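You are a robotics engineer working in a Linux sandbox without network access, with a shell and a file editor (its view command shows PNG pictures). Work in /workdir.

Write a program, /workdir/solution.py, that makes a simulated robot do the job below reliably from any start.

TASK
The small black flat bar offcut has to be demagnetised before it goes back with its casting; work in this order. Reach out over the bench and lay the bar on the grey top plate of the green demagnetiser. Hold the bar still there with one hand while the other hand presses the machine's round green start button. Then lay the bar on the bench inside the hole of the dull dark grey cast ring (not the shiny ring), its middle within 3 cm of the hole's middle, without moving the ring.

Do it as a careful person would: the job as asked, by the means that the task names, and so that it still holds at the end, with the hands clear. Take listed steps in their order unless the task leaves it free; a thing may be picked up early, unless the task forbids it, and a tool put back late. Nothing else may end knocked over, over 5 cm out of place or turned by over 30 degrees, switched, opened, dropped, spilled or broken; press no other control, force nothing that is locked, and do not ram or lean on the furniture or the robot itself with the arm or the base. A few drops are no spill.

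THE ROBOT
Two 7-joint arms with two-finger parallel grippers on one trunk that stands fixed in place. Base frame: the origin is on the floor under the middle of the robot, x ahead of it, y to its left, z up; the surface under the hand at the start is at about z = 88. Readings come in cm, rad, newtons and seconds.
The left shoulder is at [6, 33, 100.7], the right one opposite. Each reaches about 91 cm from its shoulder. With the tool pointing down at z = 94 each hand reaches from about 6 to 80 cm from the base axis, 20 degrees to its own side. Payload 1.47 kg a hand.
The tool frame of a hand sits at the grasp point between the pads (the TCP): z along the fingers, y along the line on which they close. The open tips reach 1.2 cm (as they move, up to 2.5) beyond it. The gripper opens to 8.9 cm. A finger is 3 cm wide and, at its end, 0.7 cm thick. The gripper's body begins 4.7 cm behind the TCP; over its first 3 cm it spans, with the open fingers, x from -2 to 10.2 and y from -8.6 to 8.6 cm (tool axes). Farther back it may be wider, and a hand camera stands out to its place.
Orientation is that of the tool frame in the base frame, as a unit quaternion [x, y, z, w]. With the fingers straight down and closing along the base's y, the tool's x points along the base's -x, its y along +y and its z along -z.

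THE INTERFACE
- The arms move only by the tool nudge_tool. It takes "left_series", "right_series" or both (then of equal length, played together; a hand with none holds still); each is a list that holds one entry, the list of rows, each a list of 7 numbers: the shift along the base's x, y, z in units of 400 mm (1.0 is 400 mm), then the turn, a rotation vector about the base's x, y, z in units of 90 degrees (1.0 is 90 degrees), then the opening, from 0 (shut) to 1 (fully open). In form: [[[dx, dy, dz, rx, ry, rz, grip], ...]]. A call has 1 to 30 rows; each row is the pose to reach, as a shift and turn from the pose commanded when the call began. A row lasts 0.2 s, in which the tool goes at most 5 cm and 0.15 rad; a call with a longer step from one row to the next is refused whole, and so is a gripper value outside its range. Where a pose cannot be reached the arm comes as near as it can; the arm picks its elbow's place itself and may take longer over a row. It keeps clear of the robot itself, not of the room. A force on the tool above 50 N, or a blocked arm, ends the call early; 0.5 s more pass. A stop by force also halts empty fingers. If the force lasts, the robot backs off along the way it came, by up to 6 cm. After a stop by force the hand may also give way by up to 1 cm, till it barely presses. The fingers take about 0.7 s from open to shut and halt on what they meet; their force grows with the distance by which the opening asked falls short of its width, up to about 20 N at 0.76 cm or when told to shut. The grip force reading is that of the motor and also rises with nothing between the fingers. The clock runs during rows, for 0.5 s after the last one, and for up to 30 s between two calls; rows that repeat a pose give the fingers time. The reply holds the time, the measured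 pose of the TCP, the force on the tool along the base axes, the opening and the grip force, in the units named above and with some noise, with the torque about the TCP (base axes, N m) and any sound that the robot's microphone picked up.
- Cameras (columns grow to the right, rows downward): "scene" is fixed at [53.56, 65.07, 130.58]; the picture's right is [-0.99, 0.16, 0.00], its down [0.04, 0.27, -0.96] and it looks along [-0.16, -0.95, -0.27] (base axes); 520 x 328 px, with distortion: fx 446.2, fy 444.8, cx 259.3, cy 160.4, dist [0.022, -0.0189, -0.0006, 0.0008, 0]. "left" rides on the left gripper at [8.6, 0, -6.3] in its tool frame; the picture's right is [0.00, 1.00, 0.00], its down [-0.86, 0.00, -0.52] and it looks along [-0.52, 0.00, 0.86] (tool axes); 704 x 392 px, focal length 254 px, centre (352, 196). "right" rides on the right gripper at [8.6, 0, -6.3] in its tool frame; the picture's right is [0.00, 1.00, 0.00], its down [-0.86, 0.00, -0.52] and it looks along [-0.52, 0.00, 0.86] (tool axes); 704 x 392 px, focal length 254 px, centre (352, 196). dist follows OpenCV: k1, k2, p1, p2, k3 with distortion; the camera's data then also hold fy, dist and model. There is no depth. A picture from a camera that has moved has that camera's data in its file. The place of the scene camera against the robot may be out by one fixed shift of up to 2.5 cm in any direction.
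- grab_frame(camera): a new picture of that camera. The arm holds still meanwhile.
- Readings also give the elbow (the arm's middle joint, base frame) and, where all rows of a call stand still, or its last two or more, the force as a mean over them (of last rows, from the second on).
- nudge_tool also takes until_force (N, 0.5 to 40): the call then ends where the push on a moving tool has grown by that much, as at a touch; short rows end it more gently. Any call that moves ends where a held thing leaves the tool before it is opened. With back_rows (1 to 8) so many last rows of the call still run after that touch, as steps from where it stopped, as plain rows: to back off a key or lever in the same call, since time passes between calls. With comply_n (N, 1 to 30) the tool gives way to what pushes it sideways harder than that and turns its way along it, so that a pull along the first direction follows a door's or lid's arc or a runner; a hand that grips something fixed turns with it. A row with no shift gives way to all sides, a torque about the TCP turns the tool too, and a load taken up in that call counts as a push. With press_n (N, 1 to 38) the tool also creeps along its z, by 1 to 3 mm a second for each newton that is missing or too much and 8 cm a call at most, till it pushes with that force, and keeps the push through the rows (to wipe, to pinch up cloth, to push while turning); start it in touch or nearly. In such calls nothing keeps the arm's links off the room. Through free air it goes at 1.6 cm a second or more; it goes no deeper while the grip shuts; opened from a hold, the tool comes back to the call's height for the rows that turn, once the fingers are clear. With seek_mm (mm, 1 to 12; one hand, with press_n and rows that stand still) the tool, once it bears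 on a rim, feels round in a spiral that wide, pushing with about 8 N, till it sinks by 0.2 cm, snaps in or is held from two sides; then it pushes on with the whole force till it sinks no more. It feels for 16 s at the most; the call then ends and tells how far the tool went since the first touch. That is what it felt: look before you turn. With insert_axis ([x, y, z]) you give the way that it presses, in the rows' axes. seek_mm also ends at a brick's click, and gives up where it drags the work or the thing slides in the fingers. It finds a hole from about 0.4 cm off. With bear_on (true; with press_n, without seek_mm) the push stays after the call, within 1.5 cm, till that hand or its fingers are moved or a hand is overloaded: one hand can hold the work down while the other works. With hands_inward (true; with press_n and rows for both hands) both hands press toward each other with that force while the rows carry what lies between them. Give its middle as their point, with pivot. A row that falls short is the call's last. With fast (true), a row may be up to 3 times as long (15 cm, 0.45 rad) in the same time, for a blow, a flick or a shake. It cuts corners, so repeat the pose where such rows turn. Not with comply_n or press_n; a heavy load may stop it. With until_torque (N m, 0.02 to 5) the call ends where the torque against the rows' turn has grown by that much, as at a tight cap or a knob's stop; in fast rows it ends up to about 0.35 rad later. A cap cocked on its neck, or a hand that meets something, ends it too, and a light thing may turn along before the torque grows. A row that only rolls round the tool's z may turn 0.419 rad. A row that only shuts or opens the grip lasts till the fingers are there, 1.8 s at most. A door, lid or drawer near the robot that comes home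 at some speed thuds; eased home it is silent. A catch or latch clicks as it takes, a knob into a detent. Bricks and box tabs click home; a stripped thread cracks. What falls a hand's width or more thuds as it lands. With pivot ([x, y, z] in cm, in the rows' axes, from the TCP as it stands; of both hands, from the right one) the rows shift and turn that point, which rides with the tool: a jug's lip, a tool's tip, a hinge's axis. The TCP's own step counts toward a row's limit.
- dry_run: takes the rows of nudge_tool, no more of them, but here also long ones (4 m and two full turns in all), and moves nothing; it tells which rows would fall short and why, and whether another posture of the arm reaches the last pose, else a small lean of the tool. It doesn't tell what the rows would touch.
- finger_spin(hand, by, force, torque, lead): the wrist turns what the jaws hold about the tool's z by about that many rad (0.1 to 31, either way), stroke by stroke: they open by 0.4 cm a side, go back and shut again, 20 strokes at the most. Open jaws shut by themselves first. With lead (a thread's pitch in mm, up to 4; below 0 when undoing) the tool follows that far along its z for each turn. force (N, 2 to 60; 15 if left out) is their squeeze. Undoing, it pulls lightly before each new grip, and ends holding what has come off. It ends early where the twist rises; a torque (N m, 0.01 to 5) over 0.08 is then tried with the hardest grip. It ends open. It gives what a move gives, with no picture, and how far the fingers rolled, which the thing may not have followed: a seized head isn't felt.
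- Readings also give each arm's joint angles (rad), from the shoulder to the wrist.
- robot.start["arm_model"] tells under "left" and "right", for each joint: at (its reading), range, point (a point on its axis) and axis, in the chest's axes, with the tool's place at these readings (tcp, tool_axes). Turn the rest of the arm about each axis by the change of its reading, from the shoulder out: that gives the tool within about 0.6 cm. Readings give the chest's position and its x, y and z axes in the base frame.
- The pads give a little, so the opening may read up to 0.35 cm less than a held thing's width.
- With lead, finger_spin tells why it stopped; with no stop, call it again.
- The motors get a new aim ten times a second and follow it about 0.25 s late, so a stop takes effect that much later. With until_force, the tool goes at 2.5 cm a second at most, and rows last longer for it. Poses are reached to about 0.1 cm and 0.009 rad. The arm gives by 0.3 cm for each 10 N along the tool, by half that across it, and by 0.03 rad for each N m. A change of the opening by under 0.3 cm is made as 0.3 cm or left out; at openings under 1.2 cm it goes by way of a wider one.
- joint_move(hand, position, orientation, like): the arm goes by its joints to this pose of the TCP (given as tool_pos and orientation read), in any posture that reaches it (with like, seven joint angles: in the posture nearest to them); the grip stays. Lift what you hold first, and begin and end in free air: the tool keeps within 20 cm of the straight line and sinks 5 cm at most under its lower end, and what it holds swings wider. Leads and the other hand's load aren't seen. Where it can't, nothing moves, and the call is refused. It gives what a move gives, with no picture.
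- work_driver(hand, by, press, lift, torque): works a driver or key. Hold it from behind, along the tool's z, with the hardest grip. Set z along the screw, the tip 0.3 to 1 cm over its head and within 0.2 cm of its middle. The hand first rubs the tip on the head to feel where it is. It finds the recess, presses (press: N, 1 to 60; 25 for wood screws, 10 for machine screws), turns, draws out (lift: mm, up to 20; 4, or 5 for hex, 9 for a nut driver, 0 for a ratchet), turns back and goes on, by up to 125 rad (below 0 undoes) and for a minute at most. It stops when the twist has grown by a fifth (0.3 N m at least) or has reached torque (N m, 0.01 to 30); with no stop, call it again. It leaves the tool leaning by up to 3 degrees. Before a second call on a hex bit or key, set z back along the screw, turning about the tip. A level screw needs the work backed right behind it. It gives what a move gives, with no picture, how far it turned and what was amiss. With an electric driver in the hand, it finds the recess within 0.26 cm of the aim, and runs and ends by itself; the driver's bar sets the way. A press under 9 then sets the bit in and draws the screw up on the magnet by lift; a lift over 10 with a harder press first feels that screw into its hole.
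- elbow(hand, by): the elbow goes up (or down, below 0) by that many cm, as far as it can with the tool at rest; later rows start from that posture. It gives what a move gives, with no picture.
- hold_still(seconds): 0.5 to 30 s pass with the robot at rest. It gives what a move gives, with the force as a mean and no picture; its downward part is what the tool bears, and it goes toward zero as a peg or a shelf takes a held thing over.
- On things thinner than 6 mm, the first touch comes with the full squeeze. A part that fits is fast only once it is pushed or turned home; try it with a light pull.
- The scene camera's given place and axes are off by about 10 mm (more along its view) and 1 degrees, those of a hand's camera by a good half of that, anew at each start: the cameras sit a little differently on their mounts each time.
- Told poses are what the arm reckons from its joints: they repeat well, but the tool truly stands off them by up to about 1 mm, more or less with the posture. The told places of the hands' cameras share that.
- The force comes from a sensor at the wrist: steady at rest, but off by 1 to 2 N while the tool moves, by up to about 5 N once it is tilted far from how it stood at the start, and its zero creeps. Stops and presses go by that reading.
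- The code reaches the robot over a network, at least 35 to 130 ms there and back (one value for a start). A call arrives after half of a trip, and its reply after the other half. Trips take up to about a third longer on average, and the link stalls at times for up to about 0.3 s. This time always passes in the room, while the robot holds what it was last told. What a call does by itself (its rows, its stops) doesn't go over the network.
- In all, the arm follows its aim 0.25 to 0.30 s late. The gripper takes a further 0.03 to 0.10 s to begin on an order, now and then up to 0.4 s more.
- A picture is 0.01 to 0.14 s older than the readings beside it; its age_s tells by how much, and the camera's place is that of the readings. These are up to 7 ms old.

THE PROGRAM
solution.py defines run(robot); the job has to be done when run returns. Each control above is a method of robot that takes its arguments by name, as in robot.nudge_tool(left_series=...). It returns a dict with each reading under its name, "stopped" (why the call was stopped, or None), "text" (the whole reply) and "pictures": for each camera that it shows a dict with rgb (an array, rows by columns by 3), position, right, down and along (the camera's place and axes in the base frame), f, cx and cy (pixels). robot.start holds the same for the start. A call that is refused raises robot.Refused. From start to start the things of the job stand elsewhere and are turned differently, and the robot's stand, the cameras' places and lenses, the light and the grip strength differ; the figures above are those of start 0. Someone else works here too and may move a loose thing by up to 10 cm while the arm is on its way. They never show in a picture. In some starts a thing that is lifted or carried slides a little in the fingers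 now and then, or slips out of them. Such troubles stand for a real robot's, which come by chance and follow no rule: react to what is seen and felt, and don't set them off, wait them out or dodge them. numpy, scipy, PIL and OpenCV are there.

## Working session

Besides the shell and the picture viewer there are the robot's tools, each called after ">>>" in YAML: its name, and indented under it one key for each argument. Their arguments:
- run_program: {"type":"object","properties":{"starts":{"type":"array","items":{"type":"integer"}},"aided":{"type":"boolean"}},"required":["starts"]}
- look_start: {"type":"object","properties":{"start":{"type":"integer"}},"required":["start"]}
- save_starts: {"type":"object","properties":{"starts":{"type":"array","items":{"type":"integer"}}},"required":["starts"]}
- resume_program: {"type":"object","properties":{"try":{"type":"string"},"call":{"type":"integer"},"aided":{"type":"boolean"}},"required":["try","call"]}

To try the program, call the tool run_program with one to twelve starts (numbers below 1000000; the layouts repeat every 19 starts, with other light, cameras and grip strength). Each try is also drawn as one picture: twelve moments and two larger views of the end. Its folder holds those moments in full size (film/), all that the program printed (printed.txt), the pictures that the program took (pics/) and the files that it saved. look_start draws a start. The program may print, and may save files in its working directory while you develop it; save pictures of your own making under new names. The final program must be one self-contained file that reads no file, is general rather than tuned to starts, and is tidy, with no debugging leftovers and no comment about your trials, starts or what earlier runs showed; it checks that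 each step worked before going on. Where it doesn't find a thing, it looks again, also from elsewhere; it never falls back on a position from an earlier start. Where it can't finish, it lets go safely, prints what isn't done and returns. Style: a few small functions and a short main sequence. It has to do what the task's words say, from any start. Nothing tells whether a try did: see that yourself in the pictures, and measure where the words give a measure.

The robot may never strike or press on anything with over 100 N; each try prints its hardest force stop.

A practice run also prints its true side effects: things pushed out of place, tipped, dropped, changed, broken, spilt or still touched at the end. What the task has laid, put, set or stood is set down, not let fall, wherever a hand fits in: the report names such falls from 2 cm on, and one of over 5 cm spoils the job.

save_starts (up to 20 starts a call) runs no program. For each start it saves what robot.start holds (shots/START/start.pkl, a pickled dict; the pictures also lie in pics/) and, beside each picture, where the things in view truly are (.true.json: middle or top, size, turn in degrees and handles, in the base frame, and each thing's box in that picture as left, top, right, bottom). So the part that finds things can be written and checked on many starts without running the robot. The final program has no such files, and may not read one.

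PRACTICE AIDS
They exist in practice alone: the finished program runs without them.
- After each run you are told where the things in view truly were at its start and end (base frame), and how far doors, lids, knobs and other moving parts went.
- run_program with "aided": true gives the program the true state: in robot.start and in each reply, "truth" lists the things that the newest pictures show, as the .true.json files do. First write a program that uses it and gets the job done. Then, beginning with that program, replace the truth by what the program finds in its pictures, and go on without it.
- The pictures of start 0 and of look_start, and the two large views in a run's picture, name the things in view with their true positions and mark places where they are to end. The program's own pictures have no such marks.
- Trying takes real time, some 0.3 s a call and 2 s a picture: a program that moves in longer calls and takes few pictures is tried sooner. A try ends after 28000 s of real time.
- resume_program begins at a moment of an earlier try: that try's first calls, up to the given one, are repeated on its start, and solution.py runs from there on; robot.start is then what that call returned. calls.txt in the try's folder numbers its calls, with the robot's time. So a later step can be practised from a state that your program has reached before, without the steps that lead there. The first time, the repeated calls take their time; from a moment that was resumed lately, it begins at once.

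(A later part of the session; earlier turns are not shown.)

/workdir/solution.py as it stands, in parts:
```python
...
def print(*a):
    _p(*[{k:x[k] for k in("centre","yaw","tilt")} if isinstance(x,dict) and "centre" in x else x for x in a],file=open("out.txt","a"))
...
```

>>> run_program:
  starts: [1,5,9,11,13,16]
  aided: true

```text
start 1: the program ran to its end; ended at 62 s after 46 calls; force stops 0; side effects: none; picture: runs/004_start1/film.png
truly, at the start (base frame, cm): flat bar offcut middle [27.2, -5.3, 89.2], turned 90.0 degrees; demagnetiser plate top [65.5, -12.0, 95.4], turned 90.0 degrees; demagnetiser start button middle [50.0, -21.0, 95.8], slid to -0.0 (shut 0.0, open 0.5); checking bench top top [55.0, 25.0, 88.0], turned 90.0 degrees; spare chuck jaw middle [30.0, -21.0, 90.0], turned 90.0 degrees; bar stub middle [46.5, -33.0, 89.2], turned 90.0 degrees; stub tin middle [46.5, -35.0, 91.0], turned 90.0 degrees; bar stub middle [44.8, -36.0, 89.2], turned 90.0 degrees; cast ring blank middle [23.7, 17.2, 88.8], turned 90.0 degrees; bar stub middle [48.3, -36.0, 89.2], turned 90.0 degrees; parts scale tare button middle [46.4, 34.0, 89.9], slid to -0.0 (shut 0.0, open 0.2); demagnetiser middle [62.5, -12.0, 91.7], turned 90.0 degrees; bench vice jaw middle [22.0, -53.0, 95.0], slid to -0.0 (shut 0.0, open 8.0); parts scale middle [55.0, 39.5, 88.9], turned -90.0 degrees
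truly, at the end (base frame, cm): flat bar offcut middle [24.1, 16.9, 89.2], turned 145.0 degrees; demagnetiser plate top [65.5, -12.0, 95.4], turned 90.0 degrees; demagnetiser start button middle [50.0, -21.0, 95.8], slid to -0.0 (shut 0.0, open 0.5); checking bench top top [55.0, 25.0, 88.0], turned 90.0 degrees; cast ring blank middle [23.7, 17.2, 88.8], turned 90.0 degrees; bench vice jaw middle [22.0, -53.0, 95.0], slid to -0.0 (shut 0.0, open 8.0); bench vice screw bar middle [14.5, -53.0, 92.6], turned to -0.0 degrees (shut 0.0, open 200.0); parts scale tare button middle [46.4, 34.0, 89.9], slid to -0.0 (shut 0.0, open 0.2); stub tin middle [46.5, -35.0, 91.0], turned 90.0 degrees; spare chuck jaw middle [30.0, -21.0, 90.0], turned 90.0 degrees; bar stub middle [46.5, -33.0, 89.2], turned 90.0 degrees; bar stub middle [48.3, -36.0, 89.2], turned 90.0 degrees; parts scale middle [55.0, 39.5, 88.9], turned -90.0 degrees
truly, parts that move: demagnetiser start button slides from 0 (shut) to 5 (open) mm: -0 at the start, -0 to 3.8 on the way, -0 at the end; parts scale tare button slides from 0 (shut) to 2 (open) mm: -0 at the start, -0 to -0 on the way, -0 at the end; bench vice jaw slides from 0 (shut) to 80 (open) mm: -0 at the start, -0 to -0 on the way, -0 at the end; bench vice screw bar turns from 0 (shut) to 200 (open) degrees: -0 at the start, -0 to -0 on the way, -0 at the end; gauge plunger slides from 0 (shut) to 28 (open) mm: -0 at the start, -0 to -0 on the way, -0 at the end

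start 5: the program ran to its end; ended at 61 s after 46 calls; force stops 0; side effects: none; picture: runs/004_start5/film.png
truly, at the start (base frame, cm): flat bar offcut middle [26.4, -19.1, 89.2], turned 90.0 degrees; demagnetiser plate top [70.5, -12.0, 95.4], turned 90.0 degrees; demagnetiser start button middle [55.0, -21.0, 95.8], slid to -0.0 (shut 0.0, open 0.5); checking bench top top [60.0, 25.0, 88.0], turned 90.0 degrees; cast ring blank middle [32.1, 2.5, 88.8], turned 90.0 degrees; spare chuck jaw middle [35.0, -21.0, 90.0], turned 90.0 degrees; stub tin middle [51.5, -35.0, 91.0], turned 90.0 degrees; bar stub middle [51.5, -33.0, 89.2], turned 90.0 degrees; parts scale tare button middle [51.4, 34.0, 89.9], slid to -0.0 (shut 0.0, open 0.2); bench vice jaw middle [27.0, -53.0, 95.0], slid to -0.0 (shut 0.0, open 8.0); bar stub middle [53.3, -36.0, 89.2], turned 90.0 degrees; bench vice screw bar middle [19.5, -53.0, 92.6], turned to -0.0 degrees (shut 0.0, open 200.0); demagnetiser middle [67.5, -12.0, 91.7], turned 90.0 degrees
truly, at the end (base frame, cm): flat bar offcut middle [32.3, 2.3, 89.2], turned 55.0 degrees; demagnetiser plate top [70.5, -12.0, 95.4], turned 90.0 degrees; demagnetiser start button middle [55.0, -21.0, 95.8], slid to -0.0 (shut 0.0, open 0.5); checking bench top top [60.0, 25.0, 88.0], turned 90.0 degrees; cast ring blank middle [32.1, 2.5, 88.8], turned 90.0 degrees; bench vice jaw middle [27.0, -53.0, 95.0], slid to -0.0 (shut 0.0, open 8.0); bench vice screw bar middle [19.5, -53.0, 92.6], turned to -0.0 degrees (shut 0.0, open 200.0); spare chuck jaw middle [35.0, -21.0, 90.0], turned 90.0 degrees; parts scale tare button middle [51.4, 34.0, 89.9], slid to -0.0 (shut 0.0, open 0.2); demagnetiser middle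 [67.5, -12.0, 91.7], turned 90.0 degrees; stub tin middle [51.5, -35.0, 91.0], turned 90.0 degrees; bar stub middle [51.5, -33.0, 89.2], turned 90.0 degrees; bar stub middle [53.3, -36.0, 89.2], turned 90.0 degrees
truly, parts that move: demagnetiser start button slides from 0 (shut) to 5 (open) mm: -0 at the start, -0 to 3.9 on the way, -0 at the end; parts scale tare button slides from 0 (shut) to 2 (open) mm: -0 at the start, -0 to -0 on the way, -0 at the end; bench vice jaw slides from 0 (shut) to 80 (open) mm: -0 at the start, -0 to -0 on the way, -0 at the end; bench vice screw bar turns from 0 (shut) to 200 (open) degrees: -0 at the start, -0 to -0 on the way, -0 at the end; gauge power key slides from 0 (shut) to 2 (open) mm: -0 at the start, -0 to -0 on the way, -0 at the end; gauge plunger slides from 0 (shut) to 28 (open) mm: -0 at the start, -0 to -0 on the way, -0 at the end; gauge lifting lever turns from 0 (shut) to 45 (open) degrees: -0 at the start, -0 to -0 on the way, -0 at the end

start 9: the program ran to its end; ended at 66 s after 56 calls; force stops 0; side effects: none; picture: runs/004_start9/film.png
truly, at the start (base frame, cm): flat bar offcut middle [33.0, -23.7, 89.2], turned 90.0 degrees; demagnetiser plate top [65.5, -7.0, 95.4], turned 90.0 degrees; demagnetiser start button middle [50.0, -16.0, 95.8], slid to -0.0 (shut 0.0, open 0.5); checking bench top top [55.0, 30.0, 88.0], turned 90.0 degrees; cast ring blank middle [37.7, 19.0, 88.8], turned 90.0 degrees; spare chuck jaw middle [30.0, -16.0, 90.0], turned 90.0 degrees; parts scale tare button middle [46.4, 39.0, 89.9], slid to -0.0 (shut 0.0, open 0.2); stub tin middle [46.5, -30.0, 91.0], turned 90.0 degrees; bar stub middle [46.5, -28.0, 89.2], turned 90.0 degrees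; bar stub middle [44.8, -31.0, 89.2], turned 90.0 degrees; demagnetiser middle [62.5, -7.0, 91.7], turned 90.0 degrees; bar stub middle [48.3, -31.0, 89.2], turned 90.0 degrees; bench vice jaw middle [22.0, -48.0, 95.0], slid to -0.0 (shut 0.0, open 8.0); parts scale middle [55.0, 44.5, 88.9], turned -90.0 degrees
truly, at the end (base frame, cm): flat bar offcut middle [38.2, 18.7, 89.2], turned 145.0 degrees; demagnetiser plate top [65.5, -7.0, 95.4], turned 90.0 degrees; demagnetiser start button middle [50.0, -16.0, 95.8], slid to -0.0 (shut 0.0, open 0.5); checking bench top top [55.0, 30.0, 88.0], turned 90.0 degrees; cast ring blank middle [37.7, 19.0, 88.8], turned 90.0 degrees; bench vice jaw middle [22.0, -48.0, 95.0], slid to -0.0 (shut 0.0, open 8.0); parts scale tare button middle [46.4, 39.0, 89.9], slid to -0.0 (shut 0.0, open 0.2); bench vice screw bar middle [14.5, -48.0, 92.6], turned to -0.0 degrees (shut 0.0, open 200.0); parts scale middle [55.0, 44.5, 88.9], turned -90.0 degrees; demagnetiser middle [62.5, -7.0, 91.7], turned 90.0 degrees; bar stub middle [44.8, -31.0, 89.2], turned 90.0 degrees; stub tin middle [46.5, -30.0, 91.0], turned 90.0 degrees; spare chuck jaw middle [30.0, -16.0, 90.0], turned 90.0 degrees; bar stub middle [48.3, -31.0, 89.2], turned 90.0 degrees; bar stub middle [46.5, -28.0, 89.2], turned 90.0 degrees
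truly, parts that move: demagnetiser start button slides from 0 (shut) to 5 (open) mm: -0 at the start, -0 to 3.9 on the way, -0 at the end; parts scale tare button slides from 0 (shut) to 2 (open) mm: -0 at the start, -0 to -0 on the way, -0 at the end; bench vice jaw slides from 0 (shut) to 80 (open) mm: -0 at the start, -0 to -0 on the way, -0 at the end; bench vice screw bar turns from 0 (shut) to 200 (open) degrees: -0 at the start, -0 to -0 on the way, -0 at the end; gauge power key slides from 0 (shut) to 2 (open) mm: -0 at the start, -0 to -0 on the way, -0 at the end; gauge zero key slides from 0 (shut) to 2 (open) mm: -0 at the start, -0 to -0 on the way, -0 at the end; gauge plunger slides from 0 (shut) to 28 (open) mm: -0 at the start, -0 to -0 on the way, -0 at the end

start 11: the program ran to its end; ended at 70 s after 56 calls; force stops 0; side effects: none; picture: runs/004_start11/film.png
truly, at the start (base frame, cm): flat bar offcut middle [21.2, 3.3, 89.2], turned 90.0 degrees; demagnetiser plate top [65.5, -7.0, 95.4], turned 90.0 degrees; demagnetiser start button middle [50.0, -16.0, 95.8], slid to -0.0 (shut 0.0, open 0.5); checking bench top top [55.0, 30.0, 88.0], turned 90.0 degrees; spare chuck jaw middle [30.0, -16.0, 90.0], turned 90.0 degrees; stub tin middle [46.5, -30.0, 91.0], turned 90.0 degrees; bar stub middle [46.5, -28.0, 89.2], turned 90.0 degrees; bar stub middle [44.8, -31.0, 89.2], turned 90.0 degrees; bar stub middle [48.3, -31.0, 89.2], turned 90.0 degrees; cast ring blank middle [44.5, 22.3, 88.8], turned 90.0 degrees; demagnetiser middle [62.5, -7.0, 91.7], turned 90.0 degrees; bench vice jaw middle [22.0, -48.0, 95.0], slid to -0.0 (shut 0.0, open 8.0); parts scale tare button middle [46.4, 39.0, 89.9],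 slid to -0.0 (shut 0.0, open 0.2); bench vice screw bar middle [14.5, -48.0, 92.6], turned to -0.0 degrees (shut 0.0, open 200.0); gauge power key middle [72.8, -39.3, 105.0], slid to -0.0 (shut 0.0, open 0.2)
truly, at the end (base frame, cm): flat bar offcut middle [44.9, 22.1, 89.2], turned 145.0 degrees; demagnetiser plate top [65.5, -7.0, 95.4], turned 90.0 degrees; demagnetiser start button middle [50.0, -16.0, 95.8], slid to -0.0 (shut 0.0, open 0.5); checking bench top top [55.0, 30.0, 88.0], turned 90.0 degrees; cast ring blank middle [44.5, 22.3, 88.8], turned 90.0 degrees; parts scale tare button middle [46.4, 39.0, 89.9], slid to -0.0 (shut 0.0, open 0.2); bench vice jaw middle [22.0, -48.0, 95.0], slid to -0.0 (shut 0.0, open 8.0); bench vice screw bar middle [14.5, -48.0, 92.6], turned to -0.0 degrees (shut 0.0, open 200.0); parts scale middle [55.0, 44.5, 88.9], turned -90.0 degrees; demagnetiser middle [62.5, -7.0, 91.7], turned 90.0 degrees; turned ring middle [78.5, 21.0, 88.7], turned 90.0 degrees; stub tin middle [46.5, -30.0, 91.0], turned 90.0 degrees; bar stub middle [48.3, -31.0, 89.2], turned 90.0 degrees; bar stub middle [46.5, -28.0, 89.2], turned 90.0 degrees; spare chuck jaw middle [30.0, -16.0, 90.0], turned 90.0 degrees; wire brush middle [57.0, 59.5, 90.0], turned -180.0 degrees
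truly, parts that move: demagnetiser start button slides from 0 (shut) to 5 (open) mm: -0 at the start, -0 to 3.8 on the way, -0 at the end; bench vice jaw slides from 0 (shut) to 80 (open) mm: -0 at the start, -0 to -0 on the way, -0 at the end; parts scale tare button slides from 0 (shut) to 2 (open) mm: -0 at the start, -0 to -0 on the way, -0 at the end; bench vice screw bar turns from 0 (shut) to 200 (open) degrees: -0 at the start, -0 to -0 on the way, -0 at the end; gauge power key slides from 0 (shut) to 2 (open) mm: -0 at the start, -0 to -0 on the way, -0 at the end; gauge plunger slides from 0 (shut) to 28 (open) mm: -0 at the start, -0 to -0 on the way, -0 at the end; gauge lifting lever turns from 0 (shut) to 45 (open) degrees: -0 at the start, -0 to -0 on the way, -0 at the end

start 13: the program ran to its end; ended at 61 s after 46 calls; force stops 0; side effects: none; picture: runs/004_start13/film.png
truly, at the start (base frame, cm): flat bar offcut middle [43.7, -24.9, 89.2], turned 90.0 degrees; demagnetiser plate top [70.5, -12.0, 95.4], turned 90.0 degrees; demagnetiser start button middle [55.0, -21.0, 95.8], slid to -0.0 (shut 0.0, open 0.5); checking bench top top [60.0, 25.0, 88.0], turned 90.0 degrees; spare chuck jaw middle [35.0, -21.0, 90.0], turned 90.0 degrees; stub tin middle [51.5, -35.0, 91.0], turned 90.0 degrees; cast ring blank middle [30.2, 9.6, 88.8], turned 90.0 degrees; bar stub middle [53.3, -36.0, 89.2], turned 90.0 degrees; bench vice jaw middle [27.0, -53.0, 95.0], slid to -0.0 (shut 0.0, open 8.0); bench vice screw bar middle [19.5, -53.0, 92.6], turned to -0.0 degrees (shut 0.0, open 200.0); demagnetiser middle [67.5, -12.0, 91.7], turned 90.0 degrees; parts scale tare button middle [51.4, 34.0, 89.9], slid to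 -0.0 (shut 0.0, open 0.2)
truly, at the end (base frame, cm): flat bar offcut middle [30.4, 9.4, 89.2], turned 55.0 degrees; demagnetiser plate top [70.5, -12.0, 95.4], turned 90.0 degrees; demagnetiser start button middle [55.0, -21.0, 95.8], slid to -0.0 (shut 0.0, open 0.5); checking bench top top [60.0, 25.0, 88.0], turned 90.0 degrees; cast ring blank middle [30.2, 9.6, 88.8], turned 90.0 degrees; bench vice jaw middle [27.0, -53.0, 95.0], slid to -0.0 (shut 0.0, open 8.0); bench vice screw bar middle [19.5, -53.0, 92.6], turned to -0.0 degrees (shut 0.0, open 200.0); spare chuck jaw middle [35.0, -21.0, 90.0], turned 90.0 degrees; parts scale tare button middle [51.4, 34.0, 89.9], slid to -0.0 (shut 0.0, open 0.2); stub tin middle [51.5, -35.0, 91.0], turned 90.0 degrees; bar stub middle [51.5, -33.0, 89.2], turned 90.0 degrees; bar stub middle [53.3, -36.0, 89.2], turned 90.0 degrees
truly, parts that move: demagnetiser start button slides from 0 (shut) to 5 (open) mm: -0 at the start, -0 to 3.7 on the way, -0 at the end; bench vice jaw slides from 0 (shut) to 80 (open) mm: -0 at the start, -0 to -0 on the way, -0 at the end; bench vice screw bar turns from 0 (shut) to 200 (open) degrees: -0 at the start, -0 to -0 on the way, -0 at the end; parts scale tare button slides from 0 (shut) to 2 (open) mm: -0 at the start, -0 to -0 on the way, -0 at the end; gauge power key slides from 0 (shut) to 2 (open) mm: -0 at the start, -0 to -0 on the way, -0 at the end; gauge lifting lever turns from 0 (shut) to 45 (open) degrees: -0 at the start, -0 to -0 on the way, -0 at the end; gauge plunger slides from 0 (shut) to 28 (open) mm: -0 at the start, -0 to -0 on the way, -0 at the end; gauge zero key slides from 0 (shut) to 2 (open) mm: -0 at the start, -0 to -0 on the way, -0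 at the end

start 16: the program ran to its end; ended at 63 s after 46 calls; force stops 0; side effects: none; picture: runs/004_start16/film.png
truly, at the start (base frame, cm): flat bar offcut middle [21.2, 13.6, 89.2], turned 90.0 degrees; demagnetiser plate top [65.5, -7.0, 95.4], turned 90.0 degrees; demagnetiser start button middle [50.0, -16.0, 95.8], slid to -0.0 (shut 0.0, open 0.5); checking bench top top [55.0, 30.0, 88.0], turned 90.0 degrees; cast ring blank middle [48.7, 22.9, 88.8], turned 90.0 degrees; spare chuck jaw middle [30.0, -16.0, 90.0], turned 90.0 degrees; parts scale tare button middle [46.4, 39.0, 89.9], slid to -0.0 (shut 0.0, open 0.2); stub tin middle [46.5, -30.0, 91.0], turned 90.0 degrees; bar stub middle [46.5, -28.0, 89.2], turned 90.0 degrees; bar stub middle [44.8, -31.0, 89.2], turned 90.0 degrees; bar stub middle [48.2, -31.0, 89.2], turned 90.0 degrees; demagnetiser middle [62.5, -7.0, 91.7], turned 90.0 degrees; parts scale middle [55.0, 44.5, 88.9], turned -90.0 degrees
truly, at the end (base frame, cm): flat bar offcut middle [49.1, 22.5, 89.2], turned 145.0 degrees; demagnetiser plate top [65.5, -7.0, 95.4], turned 90.0 degrees; demagnetiser start button middle [50.0, -16.0, 95.8], slid to -0.0 (shut 0.0, open 0.5); checking bench top top [55.0, 30.0, 88.0], turned 90.0 degrees; cast ring blank middle [48.7, 22.9, 88.8], turned 90.0 degrees; bench vice jaw middle [22.0, -48.0, 95.0], slid to -0.0 (shut 0.0, open 8.0); bench vice screw bar middle [14.5, -48.0, 92.6], turned to -0.0 degrees (shut 0.0, open 200.0); parts scale middle [55.0, 44.5, 88.9], turned -90.0 degrees; turned ring middle [78.5, 21.0, 88.7], turned 90.0 degrees; demagnetiser middle [62.5, -7.0, 91.7], turned 90.0 degrees; oil brush middle [79.5, 38.0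, 88.8], turned -180.0 degrees; stub tin middle [46.5, -30.0, 91.0], turned 90.0 degrees; nut driver middle [89.6, 33.7, 119.4], turned -165.0 degrees; wire brush middle [57.0, 59.5, 90.0], turned 180.0 degrees; bar stub middle [48.2, -31.0, 89.2], turned 90.0 degrees; bar stub middle [46.5, -28.0, 89.2], turned 90.0 degrees
truly, parts that move: demagnetiser start button slides from 0 (shut) to 5 (open) mm: -0 at the start, -0 to 3.9 on the way, -0 at the end; parts scale tare button slides from 0 (shut) to 2 (open) mm: -0 at the start, -0 to -0 on the way, -0 at the end; bench vice jaw slides from 0 (shut) to 80 (open) mm: -0 at the start, -0 to -0 on the way, -0 at the end; bench vice screw bar turns from 0 (shut) to 200 (open) degrees: -0 at the start, -0 to -0 on the way, -0 at the end; gauge lifting lever turns from 0 (shut) to 45 (open) degrees: -0 at the start, -0 to -0 on the way, -0 at the end; gauge plunger slides from 0 (shut) to 28 (open) mm: -0 at the start, -0 to -0 on the way, -0 at the end
```

```bash
cd /workdir; for s in 9 11; do echo == $s; grep -E "BAR|move left|^  " runs/004_start$s/out.txt | sed -E 's/ err [0-9.]+//; s/ q \[.*\] t/ t/; s/ gf [0-9.]+//; s/stop None//; s/ \[\]$//' | cut -c1-150 | uniq | head -24; done; for s in 1 5 13 16; do echo == $s;  grep -E "BAR|RING|^  " runs/004_start$s/out.txt | uniq | tr -d "'" | tr '\n' ' '; echo; grep cand runs/004_start$s/out.txt | tr '\n' ';'; echo; done
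```

```text
== 9
move left [ 38.  10. 122.] -180 0 -> [ 38.     9.94 121.96] F [-0.2, -0.1, 0.0] w 8.88  t 3.1
move left [ 42.  22. 123.] -90 30 -> [ 42.02  22.03 122.98] F [0.1, 0.2, -0.1] w 8.88  t 6.3
move left [ 42.  -4. 123.] -90 30 -> [ 41.97  -3.98 123.13] F [0.1, 0.6, 0.2] w 8.88  t 8.3
move left [ 30.   0. 120.] 0 30 -> [3.0050e+01 6.0000e-02 1.1992e+02] F [0.3, 0.3, -0.1] w 8.88  t 11.4
BAR {'centre': [33.0, -23.7, 89.2], 'yaw': 90.0, 'tilt': 0}
move left [ 30.  -20.7 108. ] -45 30 -> [ 29.93 -20.82 107.95] F [0.1, 0.4, -0.2] w 8.88  t 13.3
BAR {'centre': [33.0, -23.7, 89.2], 'yaw': 90.0, 'tilt': 0}
move left [ 33.   -23.21 101.1 ] -90.0 20 -> [ 33.01 -23.25 101.12] F [0.1, 0.1, 0.1] w 5.99  t 15.7
BAR {'centre': [33.0, -23.7, 89.2], 'yaw': 90.0, 'tilt': 0}
move left [ 33.   -23.21  95.1 ] -90.0 20 -> [ 33.01 -23.14  95.07] F [-0.4, 0.1, -0.3] w 5.99  t 17.1
BAR {'centre': [32.8, -27.8, 89.2], 'yaw': 90.0, 'tilt': 0}
move left [ 33.   -23.21 106.1 ] -90.0 20 -> [ 33.01 -23.15 106.1 ] F [0.0, 0.0, -0.4] w 5.99  t 18.3
BAR {'centre': [32.8, -27.8, 89.2], 'yaw': 90.0, 'tilt': 0}
move left [ 29.8 -24.8 108. ] -45 30 -> [ 29.83 -24.81 108.03] F [0.1, 0.2, -0.3] w 5.99  t 20.2
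BAR {'centre': [32.7, -30.3, 89.2], 'yaw': 90.0, 'tilt': 0}
move left [ 32.7  -29.81 101.1 ] -90.0 20 -> [ 32.71 -29.89 101.11] F [0.2, 0.6, -0.2] w 5.99  t 22.6
BAR {'centre': [32.7, -30.3, 89.2], 'yaw': 90.0, 'tilt': 0}
move left [ 32.7  -29.81  95.1 ] -90.0 20 -> [ 32.66 -29.8   95.1 ] F [0.0, 0.1, 0.1] w 5.99  t 24.0
BAR {'centre': [32.7, -30.3, 89.2], 'yaw': 90.0, 'tilt': 0}
move left [ 32.7  -29.81  91.1 ] -90.0 20 -> [ 32.66 -29.75  91.08] F [0.1, 0.1, -0.1] w 5.99  t 26.2
BAR {'centre': [32.7, -30.3, 89.2], 'yaw': 90.0, 'tilt': 0}
move left [ 32.66 -29.75  91.08] -90.0 20 -> [ 32.73 -29.76  91.17] F [-1.2, 2.2, 3.7] w 3.47  t 27.9
move left [ 32.73 -29.76 101.67] -90.0 20 -> [ 32.71 -29.77 101.62] F [0.0, 0.1, -5.1] w 3.47  t 30.3
BAR {'centre': [32.7, -30.3, 99.7], 'yaw': 90.0, 'tilt': 1}
== 11
move left [ 38.  10. 122.] -180 0 -> [ 38.01  10.02 122.08] F [-0.1, 0.0, 0.2] w 8.87  t 3.9
move left [ 42.  22. 123.] -90 30 -> [ 42.01  21.96 122.84] F [0.2, 0.7, 0.0] w 8.87  t 7.2
move left [ 42.  -4. 123.] -90 30 -> [ 41.95  -4.01 123.09] F [-0.2, 0.6, -0.1] w 8.87  t 9.3
move left [ 30.   0. 120.] 0 30 -> [3.0100e+01 1.0000e-01 1.1999e+02] F [-0.1, -0.5, -0.1] w 8.87  t 12.4
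BAR {'centre': [21.2, 3.3, 89.2], 'yaw': 90.0, 'tilt': 0}
move left [ 18.2   6.3 108. ] -45 30 -> [ 18.13   6.21 107.96] F [0.4, 0.3, -0.1] w 8.87  t 14.2
BAR {'centre': [21.2, 3.3, 89.2], 'yaw': 90.0, 'tilt': 0}
move left [ 21.2    3.79 101.1 ] -90.0 20 -> [ 21.28   3.81 101.16] F [0.2, 0.5, 0.1] w 5.99  t 16.7
BAR {'centre': [21.2, 3.3, 89.2], 'yaw': 90.0, 'tilt': 0}
move left [21.2   3.79 95.1 ] -90.0 20 -> [21.16  3.81 95.09] F [0.1, 0.7, 0.1] w 5.99  t 18.2
BAR {'centre': [22.2, -1.9, 89.2], 'yaw': 91.0, 'tilt': 0}
move left [ 21.2    3.79 106.1 ] -90.0 20 -> [ 21.19   3.85 106.03] F [0.0, 0.5, -0.1] w 5.99  t 19.4
BAR {'centre': [22.2, -1.9, 89.2], 'yaw': 91.0, 'tilt': 0}
move left [ 19.2   1.1 108. ] -45 30 -> [ 19.17   1.08 108.02] F [-0.2, -0.1, -0.2] w 5.99  t 21.5
BAR {'centre': [22.2, -1.9, 89.2], 'yaw': 91.0, 'tilt': 0}
move left [ 22.19  -1.41 101.1 ] -89.0 20 -> [ 22.24  -1.43 101.08] F [-0.3, 0.3, -0.1] w 5.99  t 23.8
BAR {'centre': [22.2, -1.9, 89.2], 'yaw': 91.0, 'tilt': 0}
move left [22.19 -1.41 95.1 ] -89.0 20 -> [22.17 -1.39 95.07] F [-0.3, 0.6, -0.4] w 5.99  t 25.1
BAR {'centre': [22.2, -1.9, 89.2], 'yaw': 91.0, 'tilt': 0}
move left [22.19 -1.41 91.1 ] -89.0 20 -> [22.21 -1.4  91.21] F [-0.3, 0.3, 0.0] w 5.99  t 27.4
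BAR {'centre': [22.2, -1.9, 89.2], 'yaw': 91.0, 'tilt': 0}
move left [22.21 -1.4  91.21] -89.0 20 -> [22.2  -1.4  91.21] F [-0.9, 1.6, -0.1] w 3.47  t 29.1
move left [ 22.2   -1.4  101.71] -89.0 20 -> [ 22.18  -1.43 101.66] F [0.1, 0.2, -5.2] w 3.47  t 31.5
BAR {'centre': [22.2, -1.9, 99.7], 'yaw': 91.0, 'tilt': 1}
== 1
BAR {centre: [27.2, -5.3, 89.2], yaw: 90.0, tilt: 0} BAR {centre: [27.1, -5.2, 99.7], yaw: 90.0, tilt: 0} BAR {centre: [62.8, -10.3, 99.7], yaw: 145.0, tilt: 0} BAR {centre: [62.9, -10.4, 96.7], yaw: 145.0, tilt: 0}     [heard: click] BAR {centre: [24.1, 16.9, 99.6], yaw: 145.0, tilt: 0} RING {centre: [23.7, 17.2, 88.8], yaw: 90.0, tilt: 0} BAR {centre: [24.1, 16.9, 89.2], yaw: 145.0, tilt: 0} 
cand -90.0 3.5 7.25 True;cand 0.0 8 5.02 True;cand 90.0 3.5 6.77 True;
== 5
BAR {centre: [26.4, -19.1, 89.2], yaw: 90.0, tilt: 0} BAR {centre: [26.4, -19.1, 99.8], yaw: 90.0, tilt: 0} BAR {centre: [67.7, -10.1, 99.7], yaw: 55.0, tilt: 0} BAR {centre: [67.7, -10.2, 96.6], yaw: 55.0, tilt: 0}     [heard: click] BAR {centre: [32.3, 2.4, 99.7], yaw: 55.0, tilt: 0} RING {centre: [32.1, 2.5, 88.8], yaw: 90.0, tilt: 0} BAR {centre: [32.3, 2.3, 89.2], yaw: 55.0, tilt: 0} 
cand -90.0 3.5 0.0 True;cand 0.0 8 3.08 True;cand 90.0 3.5 0.0 True;
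== 13
BAR {centre: [43.7, -24.9, 89.2], yaw: 90.0, tilt: 0} BAR {centre: [43.7, -24.9, 99.7], yaw: 90.0, tilt: 1} BAR {centre: [67.7, -10.1, 99.7], yaw: 55.0, tilt: 0} BAR {centre: [67.7, -10.1, 96.7], yaw: 55.0, tilt: 0}     [heard: click] BAR {centre: [30.3, 9.5, 99.6], yaw: 55.0, tilt: 0} RING {centre: [30.2, 9.6, 88.8], yaw: 90.0, tilt: 0} BAR {centre: [30.4, 9.4, 89.2], yaw: 55.0, tilt: 0} 
cand -90.0 3.5 0.0 True;cand 0.0 8 1.82 True;cand 90.0 3.5 1.02 False;
== 16
BAR {centre: [21.2, 13.6, 89.2], yaw: 90.0, tilt: 0} BAR {centre: [21.2, 13.6, 99.7], yaw: 90.0, tilt: 0} BAR {centre: [62.9, -5.3, 99.3], yaw: 145.0, tilt: 1} BAR {centre: [62.9, -5.3, 96.7], yaw: 145.0, tilt: 0}     [heard: click] BAR {centre: [49.1, 22.6, 99.7], yaw: 145.0, tilt: 1} RING {centre: [48.7, 22.9, 88.8], yaw: 90.0, tilt: 0} BAR {centre: [49.1, 22.5, 89.2], yaw: 145.0, tilt: 0} 
cand -90.0 3.5 11.38 True;cand 0.0 8 13.87 True;cand 90.0 3.5 12.95 True;
```

```bash
cd /workdir; cat > dev/colors.py <<'E'
import pickle,numpy as np,cv2,json,glob
def proj(p,P):
    P=np.array(P,float)-p['position']; z=P@p['along']; return P@p['right']/z*p['f']+p['cx'],P@p['down']/z*p['f']+p['cy']
def col(p,P,r=2):
    u,v=proj(p,P); u,v=int(u),int(v)
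    if not(r<u<704-r and r<v<250): return None
    return np.median(p['rgb'][v-r:v+r+1,u-r:u+r+1].reshape(-1,3),0)
for s in range(19):
    d=pickle.load(open(f'shots/{s}/start.pkl','rb'))
    for c in['left','right']:
        T={t['name']:t for cc in['left','right','scene'] for t in json.load(open(f'shots/{s}/pics/000_{cc}.true.json'))['things']}
        p=d['pictures'][c]; im=p['rgb'][:200,250:600].reshape(-1,3).astype(float); im=im[im[:,0]>1.5*im[:,2]]; w=np.median(im,0)
        o=f'{s:2d} {c[0]} wood {w.astype(int)}'
        def rel(x):
            if x is None: return ' '*17
            l=np.log(x/w); return '%5.2f %5.2f %5.2f'%(l.mean(),l[0]-l[2],l[1]-(l[0]+l[2])/2)
        b=np.array(T['flat bar offcut']['centre']); r=np.array(T['cast ring blank']['centre']); bt=np.array(T['demagnetiser start button']['centre'])
        print(o,'bar',rel(col(p,b+[0,0,1.25])),'ring',rel(col(p,r+[9,0,.8])),'green',rel(col(p,bt+[0,4,-.4],1)),'btn',rel(col(p,bt+[0,0,.6],1)))
E
python3 dev/colors.py
```

```text
 0 l wood [135 114  74] bar -0.36 -0.48 -0.06 ring -0.40 -0.44 -0.05 green -0.08 -0.78  0.30 btn -0.20 -0.81  0.43
 0 r wood [169 144  98] bar -0.19 -0.44 -0.03 ring -0.35 -0.41 -0.04 green                   btn                  
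 1 l wood [174 137  88] bar -0.22 -0.43 -0.04 ring -0.27 -0.40 -0.06 green -0.19 -0.72  0.30 btn -0.24 -0.73  0.30
 1 r wood [168 136  88] bar -0.12 -0.41 -0.04 ring -0.26 -0.38 -0.07 green                   btn                  
 2 l wood [141 116  78] bar                   ring -0.30 -0.38 -0.05 green -0.09 -0.72  0.28 btn -1.06 -0.62  0.52
 2 r wood [133 112  75] bar -0.22 -0.44 -0.04 ring -0.26 -0.44 -0.04 green -0.03 -0.73  0.27 btn -0.15 -0.88  0.68
 3 l wood [146 122  82] bar -0.12 -0.49 -0.03 ring                   green                   btn                  
 3 r wood [150 124  84] bar -0.15 -0.47 -0.03 ring -0.33 -0.43 -0.03 green -0.04 -0.70  0.26 btn -0.10 -0.76  0.59
 4 l wood [168 142 104] bar                   ring                   green -0.24 -0.77  0.33 btn -0.39 -1.01  0.84
 4 r wood [152 129  92] bar                   ring                   green -0.06 -0.71  0.27 btn -0.21 -0.83  0.68
 5 l wood [127 112  79] bar -0.39 -0.52 -0.03 ring -0.44 -0.41 -0.05 green -0.11 -0.77  0.29 btn -0.37 -1.11  0.91
 5 r wood [117 101  72] bar -0.15 -0.51 -0.05 ring -0.36 -0.44 -0.03 green                   btn                  
 6 l wood [153 123  80] bar                   ring                   green -0.19 -0.74  0.30 btn -0.41 -0.94  0.73
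 6 r wood [158 126  79] bar -0.08 -0.44 -0.04 ring                   green -0.07 -0.74  0.27 btn -0.26 -0.88  0.70
 7 l wood [147 121  79] bar -0.46 -0.45 -0.04 ring -0.40 -0.40 -0.06 green -0.16 -0.75  0.29 btn -0.41 -1.03  0.86
 7 r wood [158 135  96] bar -0.13 -0.42 -0.02 ring -0.27 -0.38 -0.05 green  0.04 -0.68  0.26 btn -0.02 -0.70  0.38
 8 l wood [171 136  88] bar                   ring -0.34 -0.43 -0.06 green -0.14 -0.76  0.31 btn -0.37 -1.04  0.86
 8 r wood [156 125  79] bar -0.27 -0.42 -0.03 ring -0.37 -0.45 -0.06 green                   btn                  
 9 l wood [158 128  86] bar -0.44 -0.46 -0.01 ring -0.37 -0.41 -0.04 green -0.16 -0.74  0.33 btn -0.38 -1.06  0.90
 9 r wood [140 113  74] bar -0.21 -0.46 -0.04 ring -0.38 -0.37 -0.05 green  0.00 -0.71  0.23 btn -0.04 -0.72  0.26
10 l wood [128 111  74] bar -0.40 -0.47 -0.02 ring -0.39 -0.43 -0.04 green -0.13 -0.78  0.34 btn -0.21 -0.84  0.64
10 r wood [151 126  81] bar -0.18 -0.44 -0.03 ring -0.30 -0.42 -0.05 green  0.03 -0.70  0.28 btn -0.12 -0.88  0.70
11 l wood [163 134  86] bar                   ring -0.31 -0.44 -0.05 green -0.18 -0.74  0.30 btn -0.24 -0.73  0.31
11 r wood [167 136  87] bar                   ring -0.23 -0.37 -0.07 green -0.07 -0.72  0.23 btn -0.26 -0.90  0.72
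12 l wood [160 128  78] bar -0.48 -0.43 -0.02 ring -0.30 -0.46 -0.06 green -0.28 -0.77  0.32 btn -0.28 -0.59  0.25
12 r wood [157 125  78] bar -0.32 -0.45 -0.04 ring -0.25 -0.41 -0.07 green -0.08 -0.74  0.27 btn -0.25 -0.94  0.73
13 l wood [146 121  84] bar -0.38 -0.47 -0.06 ring -0.35 -0.41 -0.04 green -0.12 -0.78  0.33 btn -0.35 -1.08  0.88
13 r wood [133 107  70] bar -0.28 -0.47 -0.04 ring -0.32 -0.42 -0.07 green                   btn                  
14 l wood [147 124  87] bar -0.42 -0.43 -0.05 ring -0.30 -0.42 -0.05 green -0.10 -0.75  0.30 btn -0.31 -0.94  0.77
14 r wood [157 136  97] bar -0.32 -0.43 -0.04 ring -0.30 -0.41 -0.06 green -0.03 -0.71  0.27 btn -0.21 -0.86  0.73
15 l wood [158 131  87] bar -0.39 -0.46 -0.04 ring -0.47 -0.44 -0.06 green -0.07 -0.75  0.30 btn -0.32 -1.05  0.87
15 r wood [158 134  91] bar -0.23 -0.44 -0.04 ring -0.39 -0.42 -0.06 green                   btn                  
16 l wood [137 110  77] bar                   ring                   green -0.16 -0.77  0.34 btn -0.42 -1.14  0.95
16 r wood [148 124  88] bar                   ring -0.34 -0.40 -0.05 green -0.04 -0.66  0.25 btn -0.09 -0.72  0.57
17 l wood [199 160 102] bar -0.24 -0.42 -0.05 ring -0.29 -0.43 -0.06 green -0.12 -0.75  0.29 btn -0.41 -0.91  0.76
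17 r wood [216 179 122] bar -0.19 -0.41 -0.04 ring                   green                   btn                  
18 l wood [134 109  74] bar -0.36 -0.47 -0.03 ring -0.29 -0.41 -0.06 green -0.12 -0.77  0.31 btn -0.34 -1.11  0.87
18 r wood [133 106  71] bar -0.18 -0.46 -0.05 ring -0.30 -0.41 -0.07 green -0.06 -0.75  0.27 btn -0.20 -0.91  0.68
```

```bash
cd /workdir; cat > dev/feat.py <<'E'
import pickle,numpy as np,cv2,sys
rows=[]
seen={}
for s in (1,16):
    L=pickle.load(open(f'runs/004_start{s}/log.pkl','rb'))
    ws=[]
    for r in L:
        for t in r['truth']:
            if t['name'] not in seen and 'size' in t: seen[t['name']]=t['size'],t.get('foot_top_z')
        for c,p in r['pictures'].items():
            if c!='left': continue
            im=p['rgb'].reshape(-1,3).astype(float); im=im[(im[:,0]>1.3*im[:,2])&(im[:,1]>1.15*im[:,2])&(im[:,0]>1.05*im[:,1])&(im[:,0]>60)]; ws.append(np.median(im,0))
    print(s,' '.join('%d/%.2f'%(w[1],np.log(w[0]/w[2])) for w in ws))
    for i in (2,):
        l=np.log(cv2.GaussianBlur(L[i]['pictures']['left']['rgb'].astype('f4'),(0,0),.8)+4)-np.log(ws[1]+4)
        cool=l[...,2]-l[...,0]; gr=l[...,1]-(l[...,0]+l[...,2])/2
        rows.append(np.hstack([L[i]['pictures']['left']['rgb'][...,::-1],cv2.applyColorMap(np.clip(cool/.8*255,0,255).astype('u1'),cv2.COLORMAP_JET)]))
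print(seen)
cv2.imwrite('v/a.png',np.vstack(rows))
E
python3 dev/feat.py
```

```text
1 133/0.72 140/0.69 144/0.69 135/0.70 134/0.70 146/0.68 148/0.70 147/0.71 130/0.72 146/0.69 125/0.74 126/0.74 138/0.70 135/0.69 137/0.70
16 122/0.59 127/0.58 116/0.57 121/0.57 120/0.58 119/0.59 118/0.59 121/0.59 127/0.58 125/0.59 124/0.62 123/0.62 130/0.57 134/0.58 118/0.59
{'flat bar offcut': ([8.0, 3.5, 2.5], [88.0, 90.5]), 'demagnetiser plate': ([23.6, 23.6], None), 'checking bench top': ([172.0, 72.0], None), 'cast ring blank': ([22.0, 22.0, 1.6], [88.0, 89.6]), 'bar stub': ([2.2, 2.1, 1.6], [88.4, 90.0]), 'stub tin': ([9.0, 8.8, 6.0], [88.0, 94.0]), 'spare chuck jaw': ([3.4, 8.0, 4.0], [88.0, 92.0]), 'demagnetiser': ([26.0, 31.0, 7.4], [88.0, 95.4]), 'parts scale': ([17.0, 22.0, 1.8], [88.0, 89.8]), 'demagnetiser plug': ([3.6, 4.0, 4.3], [98.0, 102.0]), 'turned ring': ([21.6, 21.6, 1.4], [88.0, 89.4]), 'thickness gauge': ([26.0, 34.0, 30.0], [88.0, 118.0]), 'oil brush': ([22.0, 5.1, 1.7], [88.0, 89.7]), 'wire brush': ([26.6, 3.0, 4.0], [88.0, 92.0]), 'pot of rust oil': ([9.0, 9.0, 6.0], [88.0, 94.0]), 'nut driver': ([22.9, 3.4, 3.0], [107.9, 130.9])}
```

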